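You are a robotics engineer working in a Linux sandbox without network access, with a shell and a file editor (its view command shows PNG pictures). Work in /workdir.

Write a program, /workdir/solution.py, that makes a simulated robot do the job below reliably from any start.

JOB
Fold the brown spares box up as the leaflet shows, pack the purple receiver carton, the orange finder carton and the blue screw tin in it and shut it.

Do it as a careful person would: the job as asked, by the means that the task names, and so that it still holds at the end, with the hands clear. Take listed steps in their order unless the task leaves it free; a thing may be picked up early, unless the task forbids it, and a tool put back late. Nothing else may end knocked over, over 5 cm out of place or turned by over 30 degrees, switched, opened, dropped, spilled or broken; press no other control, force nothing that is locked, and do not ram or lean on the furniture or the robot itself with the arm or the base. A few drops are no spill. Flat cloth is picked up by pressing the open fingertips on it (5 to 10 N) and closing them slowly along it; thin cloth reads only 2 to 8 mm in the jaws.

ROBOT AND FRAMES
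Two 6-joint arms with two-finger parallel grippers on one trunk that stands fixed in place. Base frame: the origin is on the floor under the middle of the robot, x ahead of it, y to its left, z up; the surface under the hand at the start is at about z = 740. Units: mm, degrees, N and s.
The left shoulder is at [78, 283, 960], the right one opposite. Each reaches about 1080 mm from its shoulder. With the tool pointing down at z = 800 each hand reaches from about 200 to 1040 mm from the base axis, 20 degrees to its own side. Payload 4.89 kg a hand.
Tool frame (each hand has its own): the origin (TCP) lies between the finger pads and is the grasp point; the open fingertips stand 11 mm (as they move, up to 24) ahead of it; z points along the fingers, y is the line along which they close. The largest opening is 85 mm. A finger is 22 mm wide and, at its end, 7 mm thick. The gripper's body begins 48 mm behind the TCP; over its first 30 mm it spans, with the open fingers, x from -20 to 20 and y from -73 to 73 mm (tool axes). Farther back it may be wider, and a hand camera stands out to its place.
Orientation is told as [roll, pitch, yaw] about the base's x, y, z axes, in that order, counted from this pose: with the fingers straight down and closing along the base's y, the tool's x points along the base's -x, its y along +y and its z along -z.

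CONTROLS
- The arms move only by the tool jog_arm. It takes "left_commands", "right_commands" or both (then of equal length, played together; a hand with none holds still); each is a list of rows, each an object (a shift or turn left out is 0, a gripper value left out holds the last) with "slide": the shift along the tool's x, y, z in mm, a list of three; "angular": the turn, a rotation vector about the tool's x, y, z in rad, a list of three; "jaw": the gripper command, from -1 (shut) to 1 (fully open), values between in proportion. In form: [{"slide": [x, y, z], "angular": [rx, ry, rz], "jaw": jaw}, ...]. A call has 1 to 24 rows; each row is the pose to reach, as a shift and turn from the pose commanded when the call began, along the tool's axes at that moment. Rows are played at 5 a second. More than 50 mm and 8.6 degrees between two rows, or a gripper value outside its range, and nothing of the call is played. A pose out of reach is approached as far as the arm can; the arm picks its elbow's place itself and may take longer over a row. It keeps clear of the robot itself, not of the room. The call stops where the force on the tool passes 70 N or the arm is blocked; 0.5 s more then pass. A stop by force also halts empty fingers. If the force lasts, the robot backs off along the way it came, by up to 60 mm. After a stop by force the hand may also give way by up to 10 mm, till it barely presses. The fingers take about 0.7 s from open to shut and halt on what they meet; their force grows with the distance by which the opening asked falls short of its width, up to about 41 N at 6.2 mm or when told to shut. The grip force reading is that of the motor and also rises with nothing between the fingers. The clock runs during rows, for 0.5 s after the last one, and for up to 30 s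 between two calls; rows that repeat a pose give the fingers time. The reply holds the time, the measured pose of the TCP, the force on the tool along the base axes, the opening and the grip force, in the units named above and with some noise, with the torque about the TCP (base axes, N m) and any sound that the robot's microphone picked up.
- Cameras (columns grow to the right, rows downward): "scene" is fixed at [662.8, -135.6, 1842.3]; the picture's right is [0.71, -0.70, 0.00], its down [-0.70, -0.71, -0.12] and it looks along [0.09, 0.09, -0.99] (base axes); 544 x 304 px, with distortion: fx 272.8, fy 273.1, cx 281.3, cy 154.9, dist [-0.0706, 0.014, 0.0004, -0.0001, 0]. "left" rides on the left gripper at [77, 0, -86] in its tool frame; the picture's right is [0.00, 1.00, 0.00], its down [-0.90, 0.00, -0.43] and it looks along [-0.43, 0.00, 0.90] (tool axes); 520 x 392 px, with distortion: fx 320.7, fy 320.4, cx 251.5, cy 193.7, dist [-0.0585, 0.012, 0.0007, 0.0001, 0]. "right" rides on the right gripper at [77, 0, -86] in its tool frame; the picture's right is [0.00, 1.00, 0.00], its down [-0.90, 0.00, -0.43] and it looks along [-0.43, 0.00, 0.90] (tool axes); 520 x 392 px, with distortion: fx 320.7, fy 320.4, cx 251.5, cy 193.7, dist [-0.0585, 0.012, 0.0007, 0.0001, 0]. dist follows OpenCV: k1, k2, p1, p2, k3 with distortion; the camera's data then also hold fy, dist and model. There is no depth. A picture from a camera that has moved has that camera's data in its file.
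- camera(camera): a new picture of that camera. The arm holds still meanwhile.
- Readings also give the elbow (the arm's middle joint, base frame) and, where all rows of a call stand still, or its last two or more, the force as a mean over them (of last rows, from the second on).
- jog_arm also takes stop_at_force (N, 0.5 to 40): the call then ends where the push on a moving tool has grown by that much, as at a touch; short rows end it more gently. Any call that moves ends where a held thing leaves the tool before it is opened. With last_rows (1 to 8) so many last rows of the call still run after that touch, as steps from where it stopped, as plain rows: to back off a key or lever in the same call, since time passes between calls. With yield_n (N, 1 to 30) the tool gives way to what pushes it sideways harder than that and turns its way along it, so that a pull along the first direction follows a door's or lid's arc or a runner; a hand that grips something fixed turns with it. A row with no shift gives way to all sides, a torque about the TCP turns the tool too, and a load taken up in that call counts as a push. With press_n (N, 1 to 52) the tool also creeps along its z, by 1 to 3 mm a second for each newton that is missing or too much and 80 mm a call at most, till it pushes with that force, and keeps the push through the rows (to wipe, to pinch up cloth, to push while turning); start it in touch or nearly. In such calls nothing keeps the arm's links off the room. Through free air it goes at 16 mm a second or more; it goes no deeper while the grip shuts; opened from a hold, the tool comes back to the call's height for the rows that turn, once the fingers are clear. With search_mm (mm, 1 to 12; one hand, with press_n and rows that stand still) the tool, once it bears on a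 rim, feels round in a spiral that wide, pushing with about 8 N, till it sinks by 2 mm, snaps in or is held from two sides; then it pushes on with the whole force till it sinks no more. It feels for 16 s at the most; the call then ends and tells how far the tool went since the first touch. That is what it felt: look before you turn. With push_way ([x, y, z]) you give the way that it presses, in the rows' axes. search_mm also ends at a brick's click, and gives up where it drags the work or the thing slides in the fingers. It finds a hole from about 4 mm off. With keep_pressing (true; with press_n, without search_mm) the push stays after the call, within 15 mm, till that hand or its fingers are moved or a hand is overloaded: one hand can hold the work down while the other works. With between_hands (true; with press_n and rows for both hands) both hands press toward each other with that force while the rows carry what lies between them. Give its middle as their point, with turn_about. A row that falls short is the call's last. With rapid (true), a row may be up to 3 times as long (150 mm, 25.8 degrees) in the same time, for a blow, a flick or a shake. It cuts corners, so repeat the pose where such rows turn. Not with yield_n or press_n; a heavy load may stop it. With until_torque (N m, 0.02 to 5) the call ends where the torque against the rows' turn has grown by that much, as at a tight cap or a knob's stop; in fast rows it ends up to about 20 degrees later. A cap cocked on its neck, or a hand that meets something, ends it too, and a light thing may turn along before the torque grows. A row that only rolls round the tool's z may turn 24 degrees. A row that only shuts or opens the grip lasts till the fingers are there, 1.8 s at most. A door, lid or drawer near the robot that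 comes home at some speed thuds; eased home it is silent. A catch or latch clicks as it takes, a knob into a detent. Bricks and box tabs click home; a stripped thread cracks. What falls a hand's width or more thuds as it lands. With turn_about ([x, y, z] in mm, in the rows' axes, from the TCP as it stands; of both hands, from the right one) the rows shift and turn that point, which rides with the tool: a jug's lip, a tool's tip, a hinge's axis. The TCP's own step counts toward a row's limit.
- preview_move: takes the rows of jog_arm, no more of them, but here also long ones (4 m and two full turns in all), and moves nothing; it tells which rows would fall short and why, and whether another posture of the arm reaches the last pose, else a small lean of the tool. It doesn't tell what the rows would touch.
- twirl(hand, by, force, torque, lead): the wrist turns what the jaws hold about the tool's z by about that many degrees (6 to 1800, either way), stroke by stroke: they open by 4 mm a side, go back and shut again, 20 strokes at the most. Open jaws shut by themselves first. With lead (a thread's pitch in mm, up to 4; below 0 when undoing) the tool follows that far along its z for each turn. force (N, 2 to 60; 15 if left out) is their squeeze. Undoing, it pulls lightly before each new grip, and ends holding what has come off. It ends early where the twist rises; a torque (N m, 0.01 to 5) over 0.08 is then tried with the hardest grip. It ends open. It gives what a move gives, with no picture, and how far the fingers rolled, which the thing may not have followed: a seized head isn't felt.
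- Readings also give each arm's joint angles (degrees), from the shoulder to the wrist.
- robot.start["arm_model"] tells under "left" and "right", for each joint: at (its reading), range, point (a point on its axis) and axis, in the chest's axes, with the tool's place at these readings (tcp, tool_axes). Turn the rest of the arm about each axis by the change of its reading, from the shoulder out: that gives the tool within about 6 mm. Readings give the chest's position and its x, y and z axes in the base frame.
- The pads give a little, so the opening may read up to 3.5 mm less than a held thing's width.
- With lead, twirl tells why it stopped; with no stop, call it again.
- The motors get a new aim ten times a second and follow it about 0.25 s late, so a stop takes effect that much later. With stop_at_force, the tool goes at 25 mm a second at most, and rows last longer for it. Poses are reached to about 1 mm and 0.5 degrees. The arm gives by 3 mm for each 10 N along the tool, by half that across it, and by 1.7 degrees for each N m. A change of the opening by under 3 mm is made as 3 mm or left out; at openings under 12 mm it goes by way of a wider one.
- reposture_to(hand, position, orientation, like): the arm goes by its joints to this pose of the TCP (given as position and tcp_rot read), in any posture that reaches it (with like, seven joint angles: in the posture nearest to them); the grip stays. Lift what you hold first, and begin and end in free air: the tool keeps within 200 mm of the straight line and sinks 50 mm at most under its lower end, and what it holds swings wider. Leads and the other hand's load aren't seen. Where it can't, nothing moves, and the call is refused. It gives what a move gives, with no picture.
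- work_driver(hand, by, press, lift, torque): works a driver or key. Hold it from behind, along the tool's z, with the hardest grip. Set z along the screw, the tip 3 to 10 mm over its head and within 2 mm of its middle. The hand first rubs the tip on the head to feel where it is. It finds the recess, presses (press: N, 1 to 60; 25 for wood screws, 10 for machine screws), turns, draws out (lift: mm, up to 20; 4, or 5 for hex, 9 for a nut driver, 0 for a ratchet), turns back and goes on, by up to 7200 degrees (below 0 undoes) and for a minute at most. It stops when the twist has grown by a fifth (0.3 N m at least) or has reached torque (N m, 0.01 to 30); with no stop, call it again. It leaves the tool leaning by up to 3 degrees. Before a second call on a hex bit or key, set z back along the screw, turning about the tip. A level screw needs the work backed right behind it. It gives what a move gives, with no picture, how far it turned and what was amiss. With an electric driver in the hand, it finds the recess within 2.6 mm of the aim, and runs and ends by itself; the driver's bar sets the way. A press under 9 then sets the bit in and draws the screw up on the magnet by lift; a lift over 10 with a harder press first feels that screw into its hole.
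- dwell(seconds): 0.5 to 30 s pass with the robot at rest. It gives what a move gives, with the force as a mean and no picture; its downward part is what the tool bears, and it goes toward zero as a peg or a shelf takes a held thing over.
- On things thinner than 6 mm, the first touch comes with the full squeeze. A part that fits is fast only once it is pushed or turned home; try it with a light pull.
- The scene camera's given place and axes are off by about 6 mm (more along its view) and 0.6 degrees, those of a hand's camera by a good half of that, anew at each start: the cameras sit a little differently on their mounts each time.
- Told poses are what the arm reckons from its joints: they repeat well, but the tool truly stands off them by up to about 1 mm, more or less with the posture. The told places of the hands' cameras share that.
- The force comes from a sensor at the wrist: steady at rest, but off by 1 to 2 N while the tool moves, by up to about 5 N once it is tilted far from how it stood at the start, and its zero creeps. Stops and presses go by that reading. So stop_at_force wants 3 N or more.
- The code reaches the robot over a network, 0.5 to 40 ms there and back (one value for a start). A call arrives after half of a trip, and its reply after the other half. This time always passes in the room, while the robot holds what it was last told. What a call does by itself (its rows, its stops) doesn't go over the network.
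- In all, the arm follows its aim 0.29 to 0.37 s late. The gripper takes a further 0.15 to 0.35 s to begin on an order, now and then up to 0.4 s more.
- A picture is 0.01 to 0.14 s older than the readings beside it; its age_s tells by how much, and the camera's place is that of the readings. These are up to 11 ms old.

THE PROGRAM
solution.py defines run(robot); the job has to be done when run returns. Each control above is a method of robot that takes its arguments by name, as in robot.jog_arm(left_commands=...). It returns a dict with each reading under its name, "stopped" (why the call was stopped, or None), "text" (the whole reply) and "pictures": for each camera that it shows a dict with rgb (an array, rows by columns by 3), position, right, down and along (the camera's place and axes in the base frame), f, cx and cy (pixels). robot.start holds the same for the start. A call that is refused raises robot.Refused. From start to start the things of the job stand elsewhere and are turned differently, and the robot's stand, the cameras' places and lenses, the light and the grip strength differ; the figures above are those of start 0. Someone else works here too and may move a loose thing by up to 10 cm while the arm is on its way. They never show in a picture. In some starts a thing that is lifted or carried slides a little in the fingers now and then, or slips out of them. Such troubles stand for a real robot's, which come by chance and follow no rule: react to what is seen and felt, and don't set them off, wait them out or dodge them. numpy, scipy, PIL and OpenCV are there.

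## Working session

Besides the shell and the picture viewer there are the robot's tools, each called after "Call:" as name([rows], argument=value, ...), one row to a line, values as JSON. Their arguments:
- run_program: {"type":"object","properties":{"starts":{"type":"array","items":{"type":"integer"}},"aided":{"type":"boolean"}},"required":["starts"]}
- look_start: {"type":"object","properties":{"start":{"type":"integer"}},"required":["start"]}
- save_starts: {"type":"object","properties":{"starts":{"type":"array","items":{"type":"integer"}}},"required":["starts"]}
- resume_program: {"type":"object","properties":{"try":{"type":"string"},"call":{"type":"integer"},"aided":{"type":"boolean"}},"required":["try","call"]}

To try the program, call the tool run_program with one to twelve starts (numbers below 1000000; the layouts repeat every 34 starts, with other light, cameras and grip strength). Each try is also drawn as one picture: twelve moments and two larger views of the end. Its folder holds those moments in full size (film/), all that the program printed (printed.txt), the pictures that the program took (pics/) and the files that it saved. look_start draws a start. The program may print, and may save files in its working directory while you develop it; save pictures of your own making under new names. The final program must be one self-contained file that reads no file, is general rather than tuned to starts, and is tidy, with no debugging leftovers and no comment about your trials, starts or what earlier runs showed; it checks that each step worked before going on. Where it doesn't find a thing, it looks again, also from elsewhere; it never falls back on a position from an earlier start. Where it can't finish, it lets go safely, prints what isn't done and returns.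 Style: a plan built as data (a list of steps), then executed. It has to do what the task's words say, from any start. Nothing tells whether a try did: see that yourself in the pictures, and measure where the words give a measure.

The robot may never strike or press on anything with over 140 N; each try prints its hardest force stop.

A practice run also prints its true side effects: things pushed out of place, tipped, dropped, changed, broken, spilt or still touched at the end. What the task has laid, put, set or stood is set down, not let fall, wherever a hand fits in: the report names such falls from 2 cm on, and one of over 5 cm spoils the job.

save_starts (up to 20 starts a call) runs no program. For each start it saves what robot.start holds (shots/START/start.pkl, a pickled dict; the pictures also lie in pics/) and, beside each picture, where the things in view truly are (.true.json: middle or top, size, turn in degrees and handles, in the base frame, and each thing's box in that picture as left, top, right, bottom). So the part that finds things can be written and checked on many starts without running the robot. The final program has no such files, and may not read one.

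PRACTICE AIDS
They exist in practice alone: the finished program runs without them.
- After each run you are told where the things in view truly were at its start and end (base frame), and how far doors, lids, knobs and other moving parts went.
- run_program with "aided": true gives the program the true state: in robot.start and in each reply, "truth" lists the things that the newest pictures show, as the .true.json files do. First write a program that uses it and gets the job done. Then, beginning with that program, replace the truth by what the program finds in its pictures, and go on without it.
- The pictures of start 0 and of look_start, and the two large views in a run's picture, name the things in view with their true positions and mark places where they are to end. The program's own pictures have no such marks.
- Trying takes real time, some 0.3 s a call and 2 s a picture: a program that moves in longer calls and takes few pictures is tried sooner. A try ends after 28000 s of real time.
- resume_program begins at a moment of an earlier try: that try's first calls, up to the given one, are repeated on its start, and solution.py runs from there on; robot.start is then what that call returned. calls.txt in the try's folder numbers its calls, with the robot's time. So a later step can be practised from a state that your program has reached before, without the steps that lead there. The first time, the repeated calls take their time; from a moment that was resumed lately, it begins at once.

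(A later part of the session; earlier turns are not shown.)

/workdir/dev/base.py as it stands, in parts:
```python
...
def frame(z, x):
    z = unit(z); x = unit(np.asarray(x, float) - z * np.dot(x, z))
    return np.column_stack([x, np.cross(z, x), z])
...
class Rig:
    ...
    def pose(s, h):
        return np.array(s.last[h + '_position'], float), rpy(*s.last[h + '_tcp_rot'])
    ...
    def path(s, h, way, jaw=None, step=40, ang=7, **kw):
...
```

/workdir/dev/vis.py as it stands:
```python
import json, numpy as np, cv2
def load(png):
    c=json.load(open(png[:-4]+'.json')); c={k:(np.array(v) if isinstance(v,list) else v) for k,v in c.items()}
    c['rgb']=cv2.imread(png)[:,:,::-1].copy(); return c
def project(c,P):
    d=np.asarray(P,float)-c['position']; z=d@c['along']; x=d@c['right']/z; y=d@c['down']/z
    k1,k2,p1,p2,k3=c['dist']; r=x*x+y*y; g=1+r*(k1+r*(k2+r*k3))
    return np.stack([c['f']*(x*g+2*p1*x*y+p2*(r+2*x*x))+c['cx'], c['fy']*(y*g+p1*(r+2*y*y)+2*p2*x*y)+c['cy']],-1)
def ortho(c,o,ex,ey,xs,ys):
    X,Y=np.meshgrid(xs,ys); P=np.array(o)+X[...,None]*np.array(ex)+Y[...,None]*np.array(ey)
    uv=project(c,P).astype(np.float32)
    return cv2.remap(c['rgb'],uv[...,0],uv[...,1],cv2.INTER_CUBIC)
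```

Call:
resume_program(try="015_start19", call=27, aided=true)

```text
start 19: the program ran to its end; ended at 158 s after 27 calls; force stops 0; side effects: pz box is still touched; picture: runs/016_start19/film.png
truly, at the start (base frame, mm): brown spares box middle [778.0, 56.0, 741.0], turned 178.0 degrees; purple receiver carton middle [867.0, 408.0, 749.0], turned 27.0 degrees; brown spares box inside top [778.0, 54.0, 743.0], turned 178.0 degrees; orange finder carton middle [685.0, 304.0, 749.0], turned 140.0 degrees; blue screw tin middle [878.0, -311.0, 749.0], turned 46.0 degrees; brown spares box right lid wing middle [672.0, -140.0, 741.0], turned to 0.0 degrees (shut 90.0, open 0.0); brown spares box right back ear middle [665.0, -41.0, 741.0], turned to 0.0 degrees (shut 90.0, open 0.0); brown spares box lid middle [772.0, -140.0, 741.0], turned to 0.0 degrees (shut 90.0, open 0.0); brown spares box right side middle [668.0, 59.0, 741.0], turned to 0.0 degrees (shut 90.0, open 0.0); brown spares box back wall middle [775.0, -45.0, 741.0], turned to -0.0 degrees (shut 90.0, open 0.0); brown spares box lid flap middle [769.0, -231.0, 741.0], turned to 0.0 degrees (shut 90.0, open 0.0); brown spares box right front ear middle [671.0, 162.0, 741.0], turned to -0.0 degrees (shut 90.0, open 0.0); brown spares box inner wall middle [783.0, 211.0, 741.0], turned to 0.0 degrees (shut 90.0, open 0.0); brown spares box left lid wing middle [872.0, -147.0, 741.0], turned to 0.0 degrees (shut 90.0, open 0.0)
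truly, at the end (base frame, mm): brown spares box middle [787.0, 57.0, 741.0], turned 180.0 degrees; purple receiver carton middle [867.0, 408.0, 749.0], turned 27.0 degrees; brown spares box inside top [787.0, 55.0, 743.0], turned 180.0 degrees; orange finder carton middle [685.0, 304.0, 749.0], turned 140.0 degrees; blue screw tin middle [878.0, -311.0, 749.0], turned 46.0 degrees; brown spares box front wall middle [787.0, 157.0, 742.0], turned to 0.1 degrees (shut 90.0, open 0.0); brown spares box right side middle [678.0, 57.0, 752.0], turned to 26.8 degrees (shut 90.0, open 0.0); brown spares box wall top middle [788.0, 185.0, 742.0], turned to -0.0 degrees (shut 90.0, open 0.0); brown spares box inner wall middle [788.0, 212.0, 742.0], turned to -0.0 degrees (shut 90.0, open 0.0); brown spares box left front ear middle [898.0, 158.0, 742.0], turned to 0.0 degrees (shut 90.0, open 0.0); brown spares box left side middle [897.0, 56.0, 742.0], turned to 0.0 degrees (shut 90.0, open 0.0); brown spares box right back ear middle [678.0, -43.0, 752.0], turned to 0.0 degrees (shut 90.0, open 0.0); brown spares box right front ear middle [679.0, 160.0, 752.0], turned to 0.1 degrees (shut 90.0, open 0.0); brown spares box back wall middle [786.0, -44.0, 742.0], turned to 0.0 degrees (shut 90.0, open 0.0); brown spares box left back ear middle [896.0, -45.0, 742.0], turned to 0.1 degrees (shut 90.0, open 0.0); brown spares box right lid wing middle [685.0, -142.0, 742.0], turned to 0.0 degrees (shut 90.0, open 0.0)
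truly, parts that move: brown spares box right lid wing turns from 90 (shut) to 0 (open) degrees: 0 at the start, 0 to 0 on the way, 0 at the end; brown spares box right back ear turns from 90 (shut) to 0 (open) degrees: 0 at the start, 0 to 0 on the way, 0 at the end; brown spares box lid turns from 90 (shut) to 0 (open) degrees: 0 at the start, 0 to 0 on the way, -0 at the end; brown spares box right side turns from 90 (shut) to 0 (open) degrees: 0 at the start, 0 to 119.9 on the way, 26.8 at the end; brown spares box back wall turns from 90 (shut) to 0 (open) degrees: -0 at the start, -0 to -0 on the way, 0 at the end; brown spares box lid flap turns from 90 (shut) to 0 (open) degrees: 0 at the start, 0 to 0 on the way, 0 at the end; brown spares box right front ear turns from 90 (shut) to 0 (open) degrees: -0 at the start, -0 to 0.1 on the way, 0.1 at the end; brown spares box inner wall turns from 90 (shut) to 0 (open) degrees: 0 at the start, 0 to 0 on the way, -0 at the end
wait tip [84.1 -1.  14.9] F [ 9.  -0.7  0.4] box [-8.  -1.3] rs=117
wait tip [83.1 -0.8 15.1] F [8.2 0.6 0.5] box [-8.  -1.3] rs=120
wait tip [82.8 -0.5 15.2] F [7.2 1.  0.6] box [-8.  -1.3] rs=120
x145 tip [145.6  -0.2  15.7] F [0.2 0.  0.3] box [-8.  -1.3] rs=71
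x80 tip [83.2 -0.4 14.9] F [7.9 0.3 0.9] box [-8.  -1.3] rs=119
x145 tip [145.8  -0.2  16. ] F [ 0.2 -0.1  0.3] box [-8.  -1.3] rs=71
x80 tip [83.3 -0.8 15.1] F [7.8 0.3 0.8] box [-8.  -1.3] rs=120
x145 tip [145.1  -0.6  16.3] F [0.  0.1 0.3] box [-8.  -1.3] rs=71
x80 tip [83.7 -0.5 15.2] F [7.4 0.3 0.6] box [-8.  -1.3] rs=118
x145 tip [145.4   0.   16. ] F [-0.1  0.   0.1] box [-8.  -1.3] rs=71
x130 tip [130.5  -0.6  35.6] F [0.1 0.2 0.4] box [-8.  -1.3] rs=71
x120 tip [120.4  -0.1  35.7] F [ 0.1 -0.1  0.1] box [-8.  -1.3] rs=71
x110 tip [110.6  -0.3  36.1] F [0.4 0.3 0.3] box [-8.  -1.3] rs=71
x100 tip [100.6   0.1  35.5] F [0.9 0.3 0.3] box [-8.  -1.3] rs=79
x90 tip [90.7 -0.3 36. ] F [ 1.8 -0.2  0.7] box [-8.  -1.3] rs=91
x145 tip [145.6  -0.4  35.7] F [0.2 0.2 0.2] box [-8.  -1.3] rs=71
wait tip [145.6  -0.4  35.7] F [-0.   0.2  0.1] box [-8.  -1.3] rs=71
open95 tip [95.4 -0.2 30.1] F [-1.  -0.2  0.6] box [-8.  -1.3] rs=45
open105 tip [105.8   0.3  25.1] F [-1.3 -0.2  0.8] box [-8.  -1.3] rs=31
open80 tip [81.   0.  40.1] F [ 0.2 -0.1 -0.1] box [-8.  -1.3] rs=53
open110 tip [110.3  -0.4  15.4] F [-1.2  0.   1.5] box [-8.  -1.3] rs=17
open80 tip [80.9  0.5 40.3] F [ 0.  -0.   0.2] box [-8.  -1.3] rs=40
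open115 tip [115.4  -0.8   6.3] F [-0.9  0.1  1.3] box [-8.  -1.3] rs=5
open80 tip [80.7  0.  39.8] F [ 0.2 -0.   0.2] box [-8.  -1.3] rs=27
```

```bash
cd /workdir; cat > /tmp/a.py <<'E'
import sys; sys.path.insert(0,'dev')
from vis import *
tiles=[]
S=5.0
for s in range(34):
    c=load(f'shots/{s}/pics/000_scene.png')
    xs=np.arange(-650,650,S); ys=np.arange(-1300,-100,S)
    im=ortho(c,[0,0,740],[0,-1,0],[-1,0,0],xs,ys).copy()
    px=lambda x,y:(int((-y+650)/S),int((1300-x)/S))
    for y in (420,-420): cv2.circle(im,px(60,y),int(915/S),(255,0,0),1)
    for x in range(200,1300,200): cv2.line(im,px(x,650),px(x,620),(0,255,255),1)
    cv2.line(im,px(100,0),px(1300,0),(0,200,255),1)
    cv2.putText(im,str(s),(3,235),0,.5,(255,255,0),1)
    tiles.append(im)
tiles+= [tiles[0]*0]*2
cv2.imwrite('/tmp/m.png',np.vstack([np.hstack(tiles[i*6:i*6+6]) for i in range(6)])[:,:,::-1])
E
python3 /tmp/a.py
```

```text
(no output)
```

View /tmp/m.png

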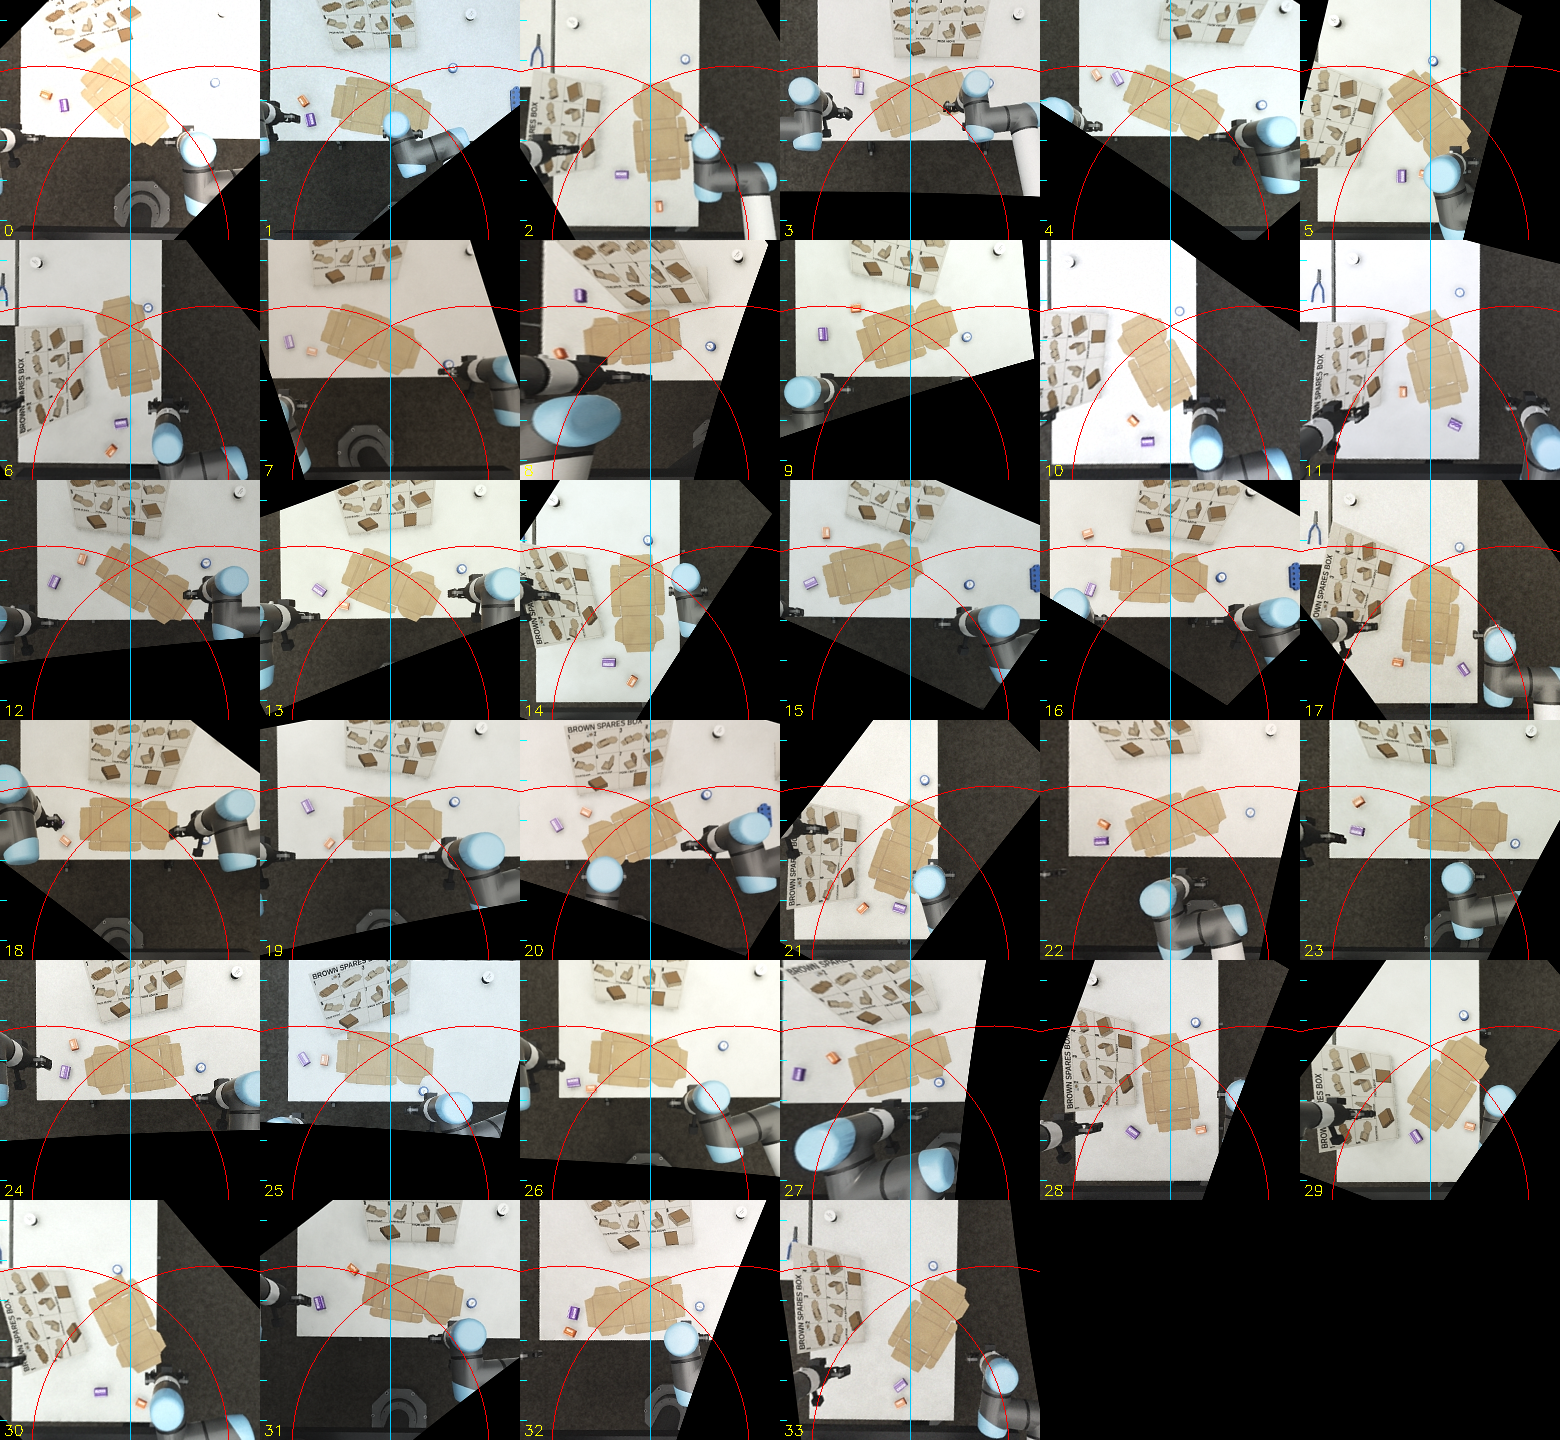

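```bash
cd /workdir; mkdir -p src; cat > src/10_geometry.py <<'E'
import itertools
import math

import cv2
import numpy as np
from scipy.optimize import least_squares
from scipy.spatial import cKDTree
from scipy.spatial.distance import cdist
from scipy.spatial.transform import Rotation


class Trouble(Exception):
    """A step cannot be done or did not work."""


# ---------------------------------------------------------------- geometry

def vec(*values):
    return np.array(values, float)


EX, EY, UP = np.eye(3)
FINGERS_DOWN = np.diag([-1.0, 1.0, -1.0])


def sind(angle):
    return math.sin(math.radians(angle))


def cosd(angle):
    return math.cos(math.radians(angle))


def wrap(angle):
    return (angle + 180) % 360 - 180


def heading(v):
    return math.degrees(math.atan2(v[1], v[0]))


def level(angle):
    """The horizontal unit vector with this heading."""
    return vec(cosd(angle), sind(angle), 0)


def norm(v):
    return math.sqrt(float(np.dot(v, v)))


def unit(v):
    return np.asarray(v, float) / norm(v)


def cross(a, b):
    return vec(a[1] * b[2] - a[2] * b[1], a[2] * b[0] - a[0] * b[2], a[0] * b[1] - a[1] * b[0])


def turn(axis, angle):
    x, y, z = unit(axis)
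    k = np.array([[0, -z, y], [z, 0, -x], [-y, x, 0]])
    return np.eye(3) + sind(angle) * k + (1 - cosd(angle)) * k @ k


def tool_axes(z, x):
    """Tool axes with the fingers along z and the camera's side towards x."""
    z = unit(z)
    x = unit(x - z * np.dot(x, z))
    return np.column_stack([x, cross(z, x), z])


def leaning(x, towards=EX, lean=0.0):
    """Fingers down, then the wrist leant by some degrees towards a horizontal direction."""
    return turn(cross(UP, towards), lean) @ tool_axes(-UP, x)


class Frame:
    """A rigid placement: turns local points into the parent's."""

    def __init__(self, axes=np.eye(3), origin=np.zeros(3)):
        self.axes, self.origin = axes, np.asarray(origin, float)

    def __call__(self, points):
        return np.asarray(points, float) @ self.axes.T + self.origin

    def local(self, points):
        return (np.asarray(points, float) - self.origin) @ self.axes

    def then(self, inner):
        return Frame(self.axes @ inner.axes, self(inner.origin))

    @property
    def yaw(self):
        return heading(self.axes[:, 0])


def standing(x, y, z, yaw):
    return Frame(turn(UP, yaw), (x, y, z))


# ---------------------------------------------------------------- the box
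# Box frame: origin on the table under the middle of the floor panel, y towards the lid.

CARD = 3.0
SIDE_X, WALL_Y, EAR_Y, WING_X = 86.5, 76.5, 73.4, 81.8
WALL_H, SIDE_H = 48.0, 48.5
TOP_Y, INNER_Y, INNER_END = -124.5, -131.5, -177.0
LID_Y, FLAP_Y, FLAP_END, WING_END = 124.7, 267.8, 307.5, 121.8


def both_halves(half):
    return half + [(-x, y) for x, y in reversed(half)]


def make_panels():
    """name: (parent, point on the crease, folding axis, outline in the flat blank)"""
    panels = {
        'floor': (None, (0, 0), EX, both_halves([(SIDE_X, -WALL_Y), (SIDE_X, WALL_Y)])),
        'front': ('floor', (0, -WALL_Y), -EX, both_halves([(88, TOP_Y), (88, -WALL_Y)])),
        'top': ('front', (0, TOP_Y), -EX, both_halves([(83.5, INNER_Y), (83.5, TOP_Y)])),
        'inner': ('top', (0, INNER_Y), -EX, both_halves(
            [(29.5, INNER_END), (31.5, -180), (63, -180), (65, INNER_END), (81.5, INNER_END), (83.5, INNER_Y)])),
        'back': ('floor', (0, WALL_Y), EX, both_halves([(SIDE_X, WALL_Y), (SIDE_X, LID_Y)])),
        'lid': ('back', (0, LID_Y), EX, both_halves([(WING_X, LID_Y), (WING_X, FLAP_Y)])),
        'flap': ('lid', (0, FLAP_Y), EX, both_halves([(77, FLAP_Y), (65, FLAP_END)])),
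    }
    for s, side in ((1, 'right'), (-1, 'left')):
        halves = {
            'side': ('floor', (SIDE_X, 0), -s * EY,
                     [(SIDE_X, -EAR_Y), (135, -EAR_Y), (135, EAR_Y), (SIDE_X, EAR_Y)]),
            'front ear': (side + ' side', (111, -EAR_Y), -EX,
                          [(90, -EAR_Y), (90, -132.5), (123, -132.5), (133, -112), (133, -EAR_Y)]),
            'back ear': (side + ' side', (111, EAR_Y), EX,
                         [(90, EAR_Y), (133, EAR_Y), (133, 109), (123, 128.5), (90, 128.5)]),
            'wing': ('lid', (WING_X, 196), -s * EY,
                     [(WING_X, 131), (89, 132.5), (98, 138), (107, 148), (115, 161), (WING_END, 176),
                      (WING_END, 246), (WING_X, 261)]),
        }
        for name, (parent, (x, y), axis, outline) in halves.items():
            panels[side + ' ' + name] = (parent, (s * x, y), axis, [(s * u, v) for u, v in outline])
    return panels


PANELS = make_panels()
NAMED_SIDE = {1: 'right', -1: 'left'}


def panel_frames(folds):
    """For each panel, the placement that takes its flat coordinates into the box frame."""
    frames = {}
    for name, (parent, (x, y), axis, _) in PANELS.items():
        crease, axes = vec(x, y, CARD / 2), turn(axis, folds.get(name, 0.0))
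        own = Frame(axes, crease - axes @ crease)
        frames[name] = frames[parent].then(own) if parent else own
    return frames


def along_outline(outline, spacing):
    points = []
    for a, b in zip(np.array(outline, float), np.roll(outline, -1, 0)):
        count = max(1, round(norm(b - a) / spacing))
        points += [a + (b - a) * k / count for k in range(count)]
    return np.array(points)


def panel_points(outline, spacing=9):
    polygon = np.float32(outline)
    low, high = polygon.min(0), polygon.max(0)
    grid = [(x, y) for x in np.arange(low[0], high[0], spacing) for y in np.arange(low[1], high[1], spacing)
            if cv2.pointPolygonTest(polygon, (float(x), float(y)), False) > 0]
    flat = np.vstack([along_outline(outline, spacing / 2), np.reshape(grid, (-1, 2))])
    return np.column_stack([flat, np.full(len(flat), CARD / 2)])


PANEL_POINTS = {name: panel_points(panel[3]) for name, panel in PANELS.items()}


def box_points(folds, names=PANELS):
    frames = panel_frames(folds)
    return np.vstack([frames[name](PANEL_POINTS[name]) for name in names])


# ---------------------------------------------------------------- the arms

HANDS = {'left': 1, 'right': -1}
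OTHER = {'left': 'right', 'right': 'left'}
UPPER_ARM, FOREARM, WRIST_OFFSET, WRIST_LINK, TOOL_LENGTH = 425.0, 392.2, 134.0, 100.0, 242.0
FINGER_HALF_WIDTH, FINGER_THICK, SHUT_HALF_THICK, WIDEST = 11.0, 7.0, 5.7, 85.0
CAMERA_AT = vec(77, 0, -86)


def tip_ahead(opening):
    """How far the fingertips stand ahead of the TCP."""
    swing = 37.6 - (WIDEST - opening) / 2
    return 11 + 0.9 * (math.sqrt(57.15 ** 2 - swing ** 2) - 43.04)


class Pose:
    """A hand's pose, given by the point midway between its fingertips."""

    def __init__(self, tip, axes, opening=0.0):
        self.tip, self.axes, self.opening = np.asarray(tip, float), axes, opening

    @property
    def tcp(self):
        return self.tip - self.axes[:, 2] * tip_ahead(self.opening)

    def shifted(self, by):
        return Pose(self.tip + by, self.axes, self.opening)

    def at_height(self, z):
        return self.shifted(UP * (z - self.tip[2]))

    def opened(self, opening):
        return Pose(self.tip, self.axes, opening)

    def flipped(self):
        return Pose(self.tip, self.axes * vec(-1, -1, 1), self.opening)

    def placed(self, frame):
        return Pose(frame(self.tip), frame.axes @ self.axes, self.opening)


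def hand_balls(opening):
    """Balls (x, y, z, radius) in the tool frame that cover the hand; the 12 of the pads come first."""
    tip, gap = tip_ahead(opening), opening / 2
    pads = [(x, s * (gap + 3.5), tip - back, 5.5) for s in (1, -1) for x in (-6, 6) for back in (5.5, 18, 31)]
    links = []
    for s in (1, -1):
        knuckle, root = vec(0, s * (gap + 16), tip - 50), vec(0, s * 54, -60 - opening * 0.28)
        links += [(*(knuckle + (root - knuckle) * k), 14) for k in (0, 0.33, 0.67, 1)]
        links += [(x, s * (gap + 3), tip - 52, 10) for x in (-9, 9)]
    body = [(0, -16, -68, 22), (0, 16, -68, 22), (80, 0, -96, 21), (55, 0, -110, 12), (-48, 0, -100, 23)]
    body += [(0, 0, z, 44) for z in (-112, -145, -180, -220, -260)]
    return np.array(pads + links + body)


class Posture:
    """How an arm stands for a pose: its reserve of reach, its last joint, and balls that cover it."""

    def __init__(self, shoulder, pose):
        s = np.sign(shoulder[1])
        z = pose.axes[:, 2]
        wrist = pose.tcp - TOOL_LENGTH * z
        out = wrist - shoulder
        facing = heading(out) + s * math.degrees(math.asin(min(1, WRIST_OFFSET / norm(out[:2]))))
        ahead, aside = level(facing), level(facing + 90)
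        self.link = unit(cross(z, aside))
        bend = wrist - WRIST_LINK * self.link
        end = bend + s * WRIST_OFFSET * aside
        span = norm(end - shoulder)
        self.reserve = min(UPPER_ARM + FOREARM - span, span - 230)
        self.spin = math.degrees(math.atan2(-z @ cross(self.link, -pose.axes[:, 0]), -self.link @ pose.axes[:, 0]))
        cosine = (UPPER_ARM ** 2 + span ** 2 - FOREARM ** 2) / (2 * UPPER_ARM * span)
        rise = math.atan2(end[2] - shoulder[2], (end - shoulder) @ ahead) + math.acos(min(1, cosine))
        elbow = shoulder + UPPER_ARM * (math.cos(rise) * ahead + math.sin(rise) * UP)
        limbs = ((bend - 20 * self.link, wrist, 4, 44), (end + 22 * s * aside, bend, 5, 44), (end, elbow, 8, 46),
                 (elbow - 138 * s * aside, shoulder - 138 * s * aside, 6, 62))
        hand = hand_balls(pose.opening)
        self.centres = np.vstack([hand[:, :3] @ pose.axes.T + pose.tcp]
                                 + [a + np.outer(np.arange(n) / (n - 1), b - a) for a, b, n, _ in limbs])
        self.radii = np.concatenate([hand[:, 3]] + [np.full(n, r) for _, _, n, r in limbs])

    @property
    def possible(self):
        return self.reserve > 6 and abs(self.spin) < 168

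    def gap_to(self, centres, radii):
        return float((cdist(self.centres, centres) - radii - self.radii[:, None]).min())
E
cat > /tmp/a.py <<'E'
exec(open('src/10_geometry.py').read())
import time
def P(pos,r,o=0):
    R=Rotation.from_euler('xyz',r,degrees=True).as_matrix()@FINGERS_DOWN
    return Pose(np.array(pos)+R[:,2]*tip_ahead(o),R,o)
for sh,pos,r,el in (((60,420,960),[783.5,124.1,763.8],[-30.9,-.7,-1.9],[394.1,396.2,1222]),((60,-420,960),[637.2,61.3,764],[-.3,.7,-1.9],[339.1,-253.8,1234]),((60,-420,960),[592,208.1,1121.7],[0.2,-.3,0],[335.9,-176.1,1173])):
    p=Posture(vec(*sh),P(pos,r)); print(p.reserve,p.spin,p.centres[-7],el)
t=time.time()
for i in range(1000): Posture(vec(*sh),P(pos,r))
print(time.time()-t, [round(tip_ahead(o),1) for o in (0,10,20,40,60,85)],len(p.radii),len(box_points({})))
E
python3 /tmp/a.py
```

```text
184.14001597102867 1.229180907205744 [ 393.50668216  402.78441416 1222.87243401] [394.1, 396.2, 1222]
172.85778837220846 -31.41415637789015 [ 341.62079536 -260.55821095 1235.48692079] [339.1, -253.8, 1234]
0.18908650221317203 -40.378167420043866 [ 338.25240155 -183.36593099 1177.26692895] [335.9, -176.1, 1173]
0.0918436050415039 [23.5, 23.7, 23.5, 21.9, 18.5, 11.0] 57 2482
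```

```bash
cd /workdir; ls; ls src dev runs; cat src/10_geometry.py
```

```text
dev
pics
runs
shots
showtrue.py
solution.py
src
start0
dev:
base.py
mont.py
vis.py

runs:
003_start3
004_start3
005_start29
006_start19
007_start19
008_start19
009_start19
010_start19
011_start19
012_start19
013_start19
014_start19
015_start19
016_start19

src:
10_geometry.py
import itertools
import math

import cv2
import numpy as np
from scipy.optimize import least_squares
from scipy.spatial import cKDTree
from scipy.spatial.distance import cdist
from scipy.spatial.transform import Rotation


class Trouble(Exception):
    """A step cannot be done or did not work."""


# ---------------------------------------------------------------- geometry

def vec(*values):
    return np.array(values, float)


EX, EY, UP = np.eye(3)
FINGERS_DOWN = np.diag([-1.0, 1.0, -1.0])


def sind(angle):
    return math.sin(math.radians(angle))


def cosd(angle):
    return math.cos(math.radians(angle))


def wrap(angle):
    return (angle + 180) % 360 - 180


def heading(v):
    return math.degrees(math.atan2(v[1], v[0]))


def level(angle):
    """The horizontal unit vector with this heading."""
    return vec(cosd(angle), sind(angle), 0)


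def norm(v):
    return math.sqrt(float(np.dot(v, v)))


def unit(v):
    return np.asarray(v, float) / norm(v)


def cross(a, b):
    return vec(a[1] * b[2] - a[2] * b[1], a[2] * b[0] - a[0] * b[2], a[0] * b[1] - a[1] * b[0])


def turn(axis, angle):
    x, y, z = unit(axis)
    k = np.array([[0, -z, y], [z, 0, -x], [-y, x, 0]])
    return np.eye(3) + sind(angle) * k + (1 - cosd(angle)) * k @ k


def tool_axes(z, x):
    """Tool axes with the fingers along z and the camera's side towards x."""
    z = unit(z)
    x = unit(x - z * np.dot(x, z))
    return np.column_stack([x, cross(z, x), z])


def leaning(x, towards=EX, lean=0.0):
    """Fingers down, then the wrist leant by some degrees towards a horizontal direction."""
    return turn(cross(UP, towards), lean) @ tool_axes(-UP, x)


class Frame:
    """A rigid placement: turns local points into the parent's."""

    def __init__(self, axes=np.eye(3), origin=np.zeros(3)):
        self.axes, self.origin = axes, np.asarray(origin, float)

    def __call__(self, points):
        return np.asarray(points, float) @ self.axes.T + self.origin

    def local(self, points):
        return (np.asarray(points, float) - self.origin) @ self.axes

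    def then(self, inner):
        return Frame(self.axes @ inner.axes, self(inner.origin))

    @property
    def yaw(self):
        return heading(self.axes[:, 0])


def standing(x, y, z, yaw):
    return Frame(turn(UP, yaw), (x, y, z))


# ---------------------------------------------------------------- the box
# Box frame: origin on the table under the middle of the floor panel, y towards the lid.

CARD = 3.0
SIDE_X, WALL_Y, EAR_Y, WING_X = 86.5, 76.5, 73.4, 81.8
WALL_H, SIDE_H = 48.0, 48.5
TOP_Y, INNER_Y, INNER_END = -124.5, -131.5, -177.0
LID_Y, FLAP_Y, FLAP_END, WING_END = 124.7, 267.8, 307.5, 121.8


def both_halves(half):
    return half + [(-x, y) for x, y in reversed(half)]


def make_panels():
    """name: (parent, point on the crease, folding axis, outline in the flat blank)"""
    panels = {
        'floor': (None, (0, 0), EX, both_halves([(SIDE_X, -WALL_Y), (SIDE_X, WALL_Y)])),
        'front': ('floor', (0, -WALL_Y), -EX, both_halves([(88, TOP_Y), (88, -WALL_Y)])),
        'top': ('front', (0, TOP_Y), -EX, both_halves([(83.5, INNER_Y), (83.5, TOP_Y)])),
        'inner': ('top', (0, INNER_Y), -EX, both_halves(
            [(29.5, INNER_END), (31.5, -180), (63, -180), (65, INNER_END), (81.5, INNER_END), (83.5, INNER_Y)])),
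        'back': ('floor', (0, WALL_Y), EX, both_halves([(SIDE_X, WALL_Y), (SIDE_X, LID_Y)])),
        'lid': ('back', (0, LID_Y), EX, both_halves([(WING_X, LID_Y), (WING_X, FLAP_Y)])),
        'flap': ('lid', (0, FLAP_Y), EX, both_halves([(77, FLAP_Y), (65, FLAP_END)])),
    }
    for s, side in ((1, 'right'), (-1, 'left')):
        halves = {
            'side': ('floor', (SIDE_X, 0), -s * EY,
                     [(SIDE_X, -EAR_Y), (135, -EAR_Y), (135, EAR_Y), (SIDE_X, EAR_Y)]),
            'front ear': (side + ' side', (111, -EAR_Y), -EX,
                          [(90, -EAR_Y), (90, -132.5), (123, -132.5), (133, -112), (133, -EAR_Y)]),
            'back ear': (side + ' side', (111, EAR_Y), EX,
                         [(90, EAR_Y), (133, EAR_Y), (133, 109), (123, 128.5), (90, 128.5)]),
            'wing': ('lid', (WING_X, 196), -s * EY,
                     [(WING_X, 131), (89, 132.5), (98, 138), (107, 148), (115, 161), (WING_END, 176),
                      (WING_END, 246), (WING_X, 261)]),
        }
        for name, (parent, (x, y), axis, outline) in halves.items():
            panels[side + ' ' + name] = (parent, (s * x, y), axis, [(s * u, v) for u, v in outline])
    return panels


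PANELS = make_panels()
NAMED_SIDE = {1: 'right', -1: 'left'}


def panel_frames(folds):
    """For each panel, the placement that takes its flat coordinates into the box frame."""
    frames = {}
    for name, (parent, (x, y), axis, _) in PANELS.items():
        crease, axes = vec(x, y, CARD / 2), turn(axis, folds.get(name, 0.0))
        own = Frame(axes, crease - axes @ crease)
        frames[name] = frames[parent].then(own) if parent else own
    return frames


def along_outline(outline, spacing):
    points = []
    for a, b in zip(np.array(outline, float), np.roll(outline, -1, 0)):
        count = max(1, round(norm(b - a) / spacing))
        points += [a + (b - a) * k / count for k in range(count)]
    return np.array(points)


def panel_points(outline, spacing=9):
    polygon = np.float32(outline)
    low, high = polygon.min(0), polygon.max(0)
    grid = [(x, y) for x in np.arange(low[0], high[0], spacing) for y in np.arange(low[1], high[1], spacing)
            if cv2.pointPolygonTest(polygon, (float(x), float(y)), False) > 0]
    flat = np.vstack([along_outline(outline, spacing / 2), np.reshape(grid, (-1, 2))])
    return np.column_stack([flat, np.full(len(flat), CARD / 2)])


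PANEL_POINTS = {name: panel_points(panel[3]) for name, panel in PANELS.items()}


def box_points(folds, names=PANELS):
    frames = panel_frames(folds)
    return np.vstack([frames[name](PANEL_POINTS[name]) for name in names])


# ---------------------------------------------------------------- the arms

HANDS = {'left': 1, 'right': -1}
OTHER = {'left': 'right', 'right': 'left'}
UPPER_ARM, FOREARM, WRIST_OFFSET, WRIST_LINK, TOOL_LENGTH = 425.0, 392.2, 134.0, 100.0, 242.0
FINGER_HALF_WIDTH, FINGER_THICK, SHUT_HALF_THICK, WIDEST = 11.0, 7.0, 5.7, 85.0
CAMERA_AT = vec(77, 0, -86)


def tip_ahead(opening):
    """How far the fingertips stand ahead of the TCP."""
    swing = 37.6 - (WIDEST - opening) / 2
    return 11 + 0.9 * (math.sqrt(57.15 ** 2 - swing ** 2) - 43.04)


class Pose:
    """A hand's pose, given by the point midway between its fingertips."""

    def __init__(self, tip, axes, opening=0.0):
        self.tip, self.axes, self.opening = np.asarray(tip, float), axes, opening

    @property
    def tcp(self):
        return self.tip - self.axes[:, 2] * tip_ahead(self.opening)

    def shifted(self, by):
        return Pose(self.tip + by, self.axes, self.opening)

    def at_height(self, z):
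        return self.shifted(UP * (z - self.tip[2]))

    def opened(self, opening):
        return Pose(self.tip, self.axes, opening)

    def flipped(self):
        return Pose(self.tip, self.axes * vec(-1, -1, 1), self.opening)

    def placed(self, frame):
        return Pose(frame(self.tip), frame.axes @ self.axes, self.opening)


def hand_balls(opening):
    """Balls (x, y, z, radius) in the tool frame that cover the hand; the 12 of the pads come first."""
    tip, gap = tip_ahead(opening), opening / 2
    pads = [(x, s * (gap + 3.5), tip - back, 5.5) for s in (1, -1) for x in (-6, 6) for back in (5.5, 18, 31)]
    links = []
    for s in (1, -1):
        knuckle, root = vec(0, s * (gap + 16), tip - 50), vec(0, s * 54, -60 - opening * 0.28)
        links += [(*(knuckle + (root - knuckle) * k), 14) for k in (0, 0.33, 0.67, 1)]
        links += [(x, s * (gap + 3), tip - 52, 10) for x in (-9, 9)]
    body = [(0, -16, -68, 22), (0, 16, -68, 22), (80, 0, -96, 21), (55, 0, -110, 12), (-48, 0, -100, 23)]
    body += [(0, 0, z, 44) for z in (-112, -145, -180, -220, -260)]
    return np.array(pads + links + body)


class Posture:
    """How an arm stands for a pose: its reserve of reach, its last joint, and balls that cover it."""

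    def __init__(self, shoulder, pose):
        s = np.sign(shoulder[1])
        z = pose.axes[:, 2]
        wrist = pose.tcp - TOOL_LENGTH * z
        out = wrist - shoulder
        facing = heading(out) + s * math.degrees(math.asin(min(1, WRIST_OFFSET / norm(out[:2]))))
        ahead, aside = level(facing), level(facing + 90)
        self.link = unit(cross(z, aside))
        bend = wrist - WRIST_LINK * self.link
        end = bend + s * WRIST_OFFSET * aside
        span = norm(end - shoulder)
        self.reserve = min(UPPER_ARM + FOREARM - span, span - 230)
        self.spin = math.degrees(math.atan2(-z @ cross(self.link, -pose.axes[:, 0]), -self.link @ pose.axes[:, 0]))
        cosine = (UPPER_ARM ** 2 + span ** 2 - FOREARM ** 2) / (2 * UPPER_ARM * span)
        rise = math.atan2(end[2] - shoulder[2], (end - shoulder) @ ahead) + math.acos(min(1, cosine))
        elbow = shoulder + UPPER_ARM * (math.cos(rise) * ahead + math.sin(rise) * UP)
        limbs = ((bend - 20 * self.link, wrist, 4, 44), (end + 22 * s * aside, bend, 5, 44), (end, elbow, 8, 46),
                 (elbow - 138 * s * aside, shoulder - 138 * s * aside, 6, 62))
        hand = hand_balls(pose.opening)
        self.centres = np.vstack([hand[:, :3] @ pose.axes.T + pose.tcp]
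                                 + [a + np.outer(np.arange(n) / (n - 1), b - a) for a, b, n, _ in limbs])
        self.radii = np.concatenate([hand[:, 3]] + [np.full(n, r) for _, _, n, r in limbs])

    @property
    def possible(self):
        return self.reserve > 6 and abs(self.spin) < 168

    def gap_to(self, centres, radii):
        return float((cdist(self.centres, centres) - radii - self.radii[:, None]).min())
```

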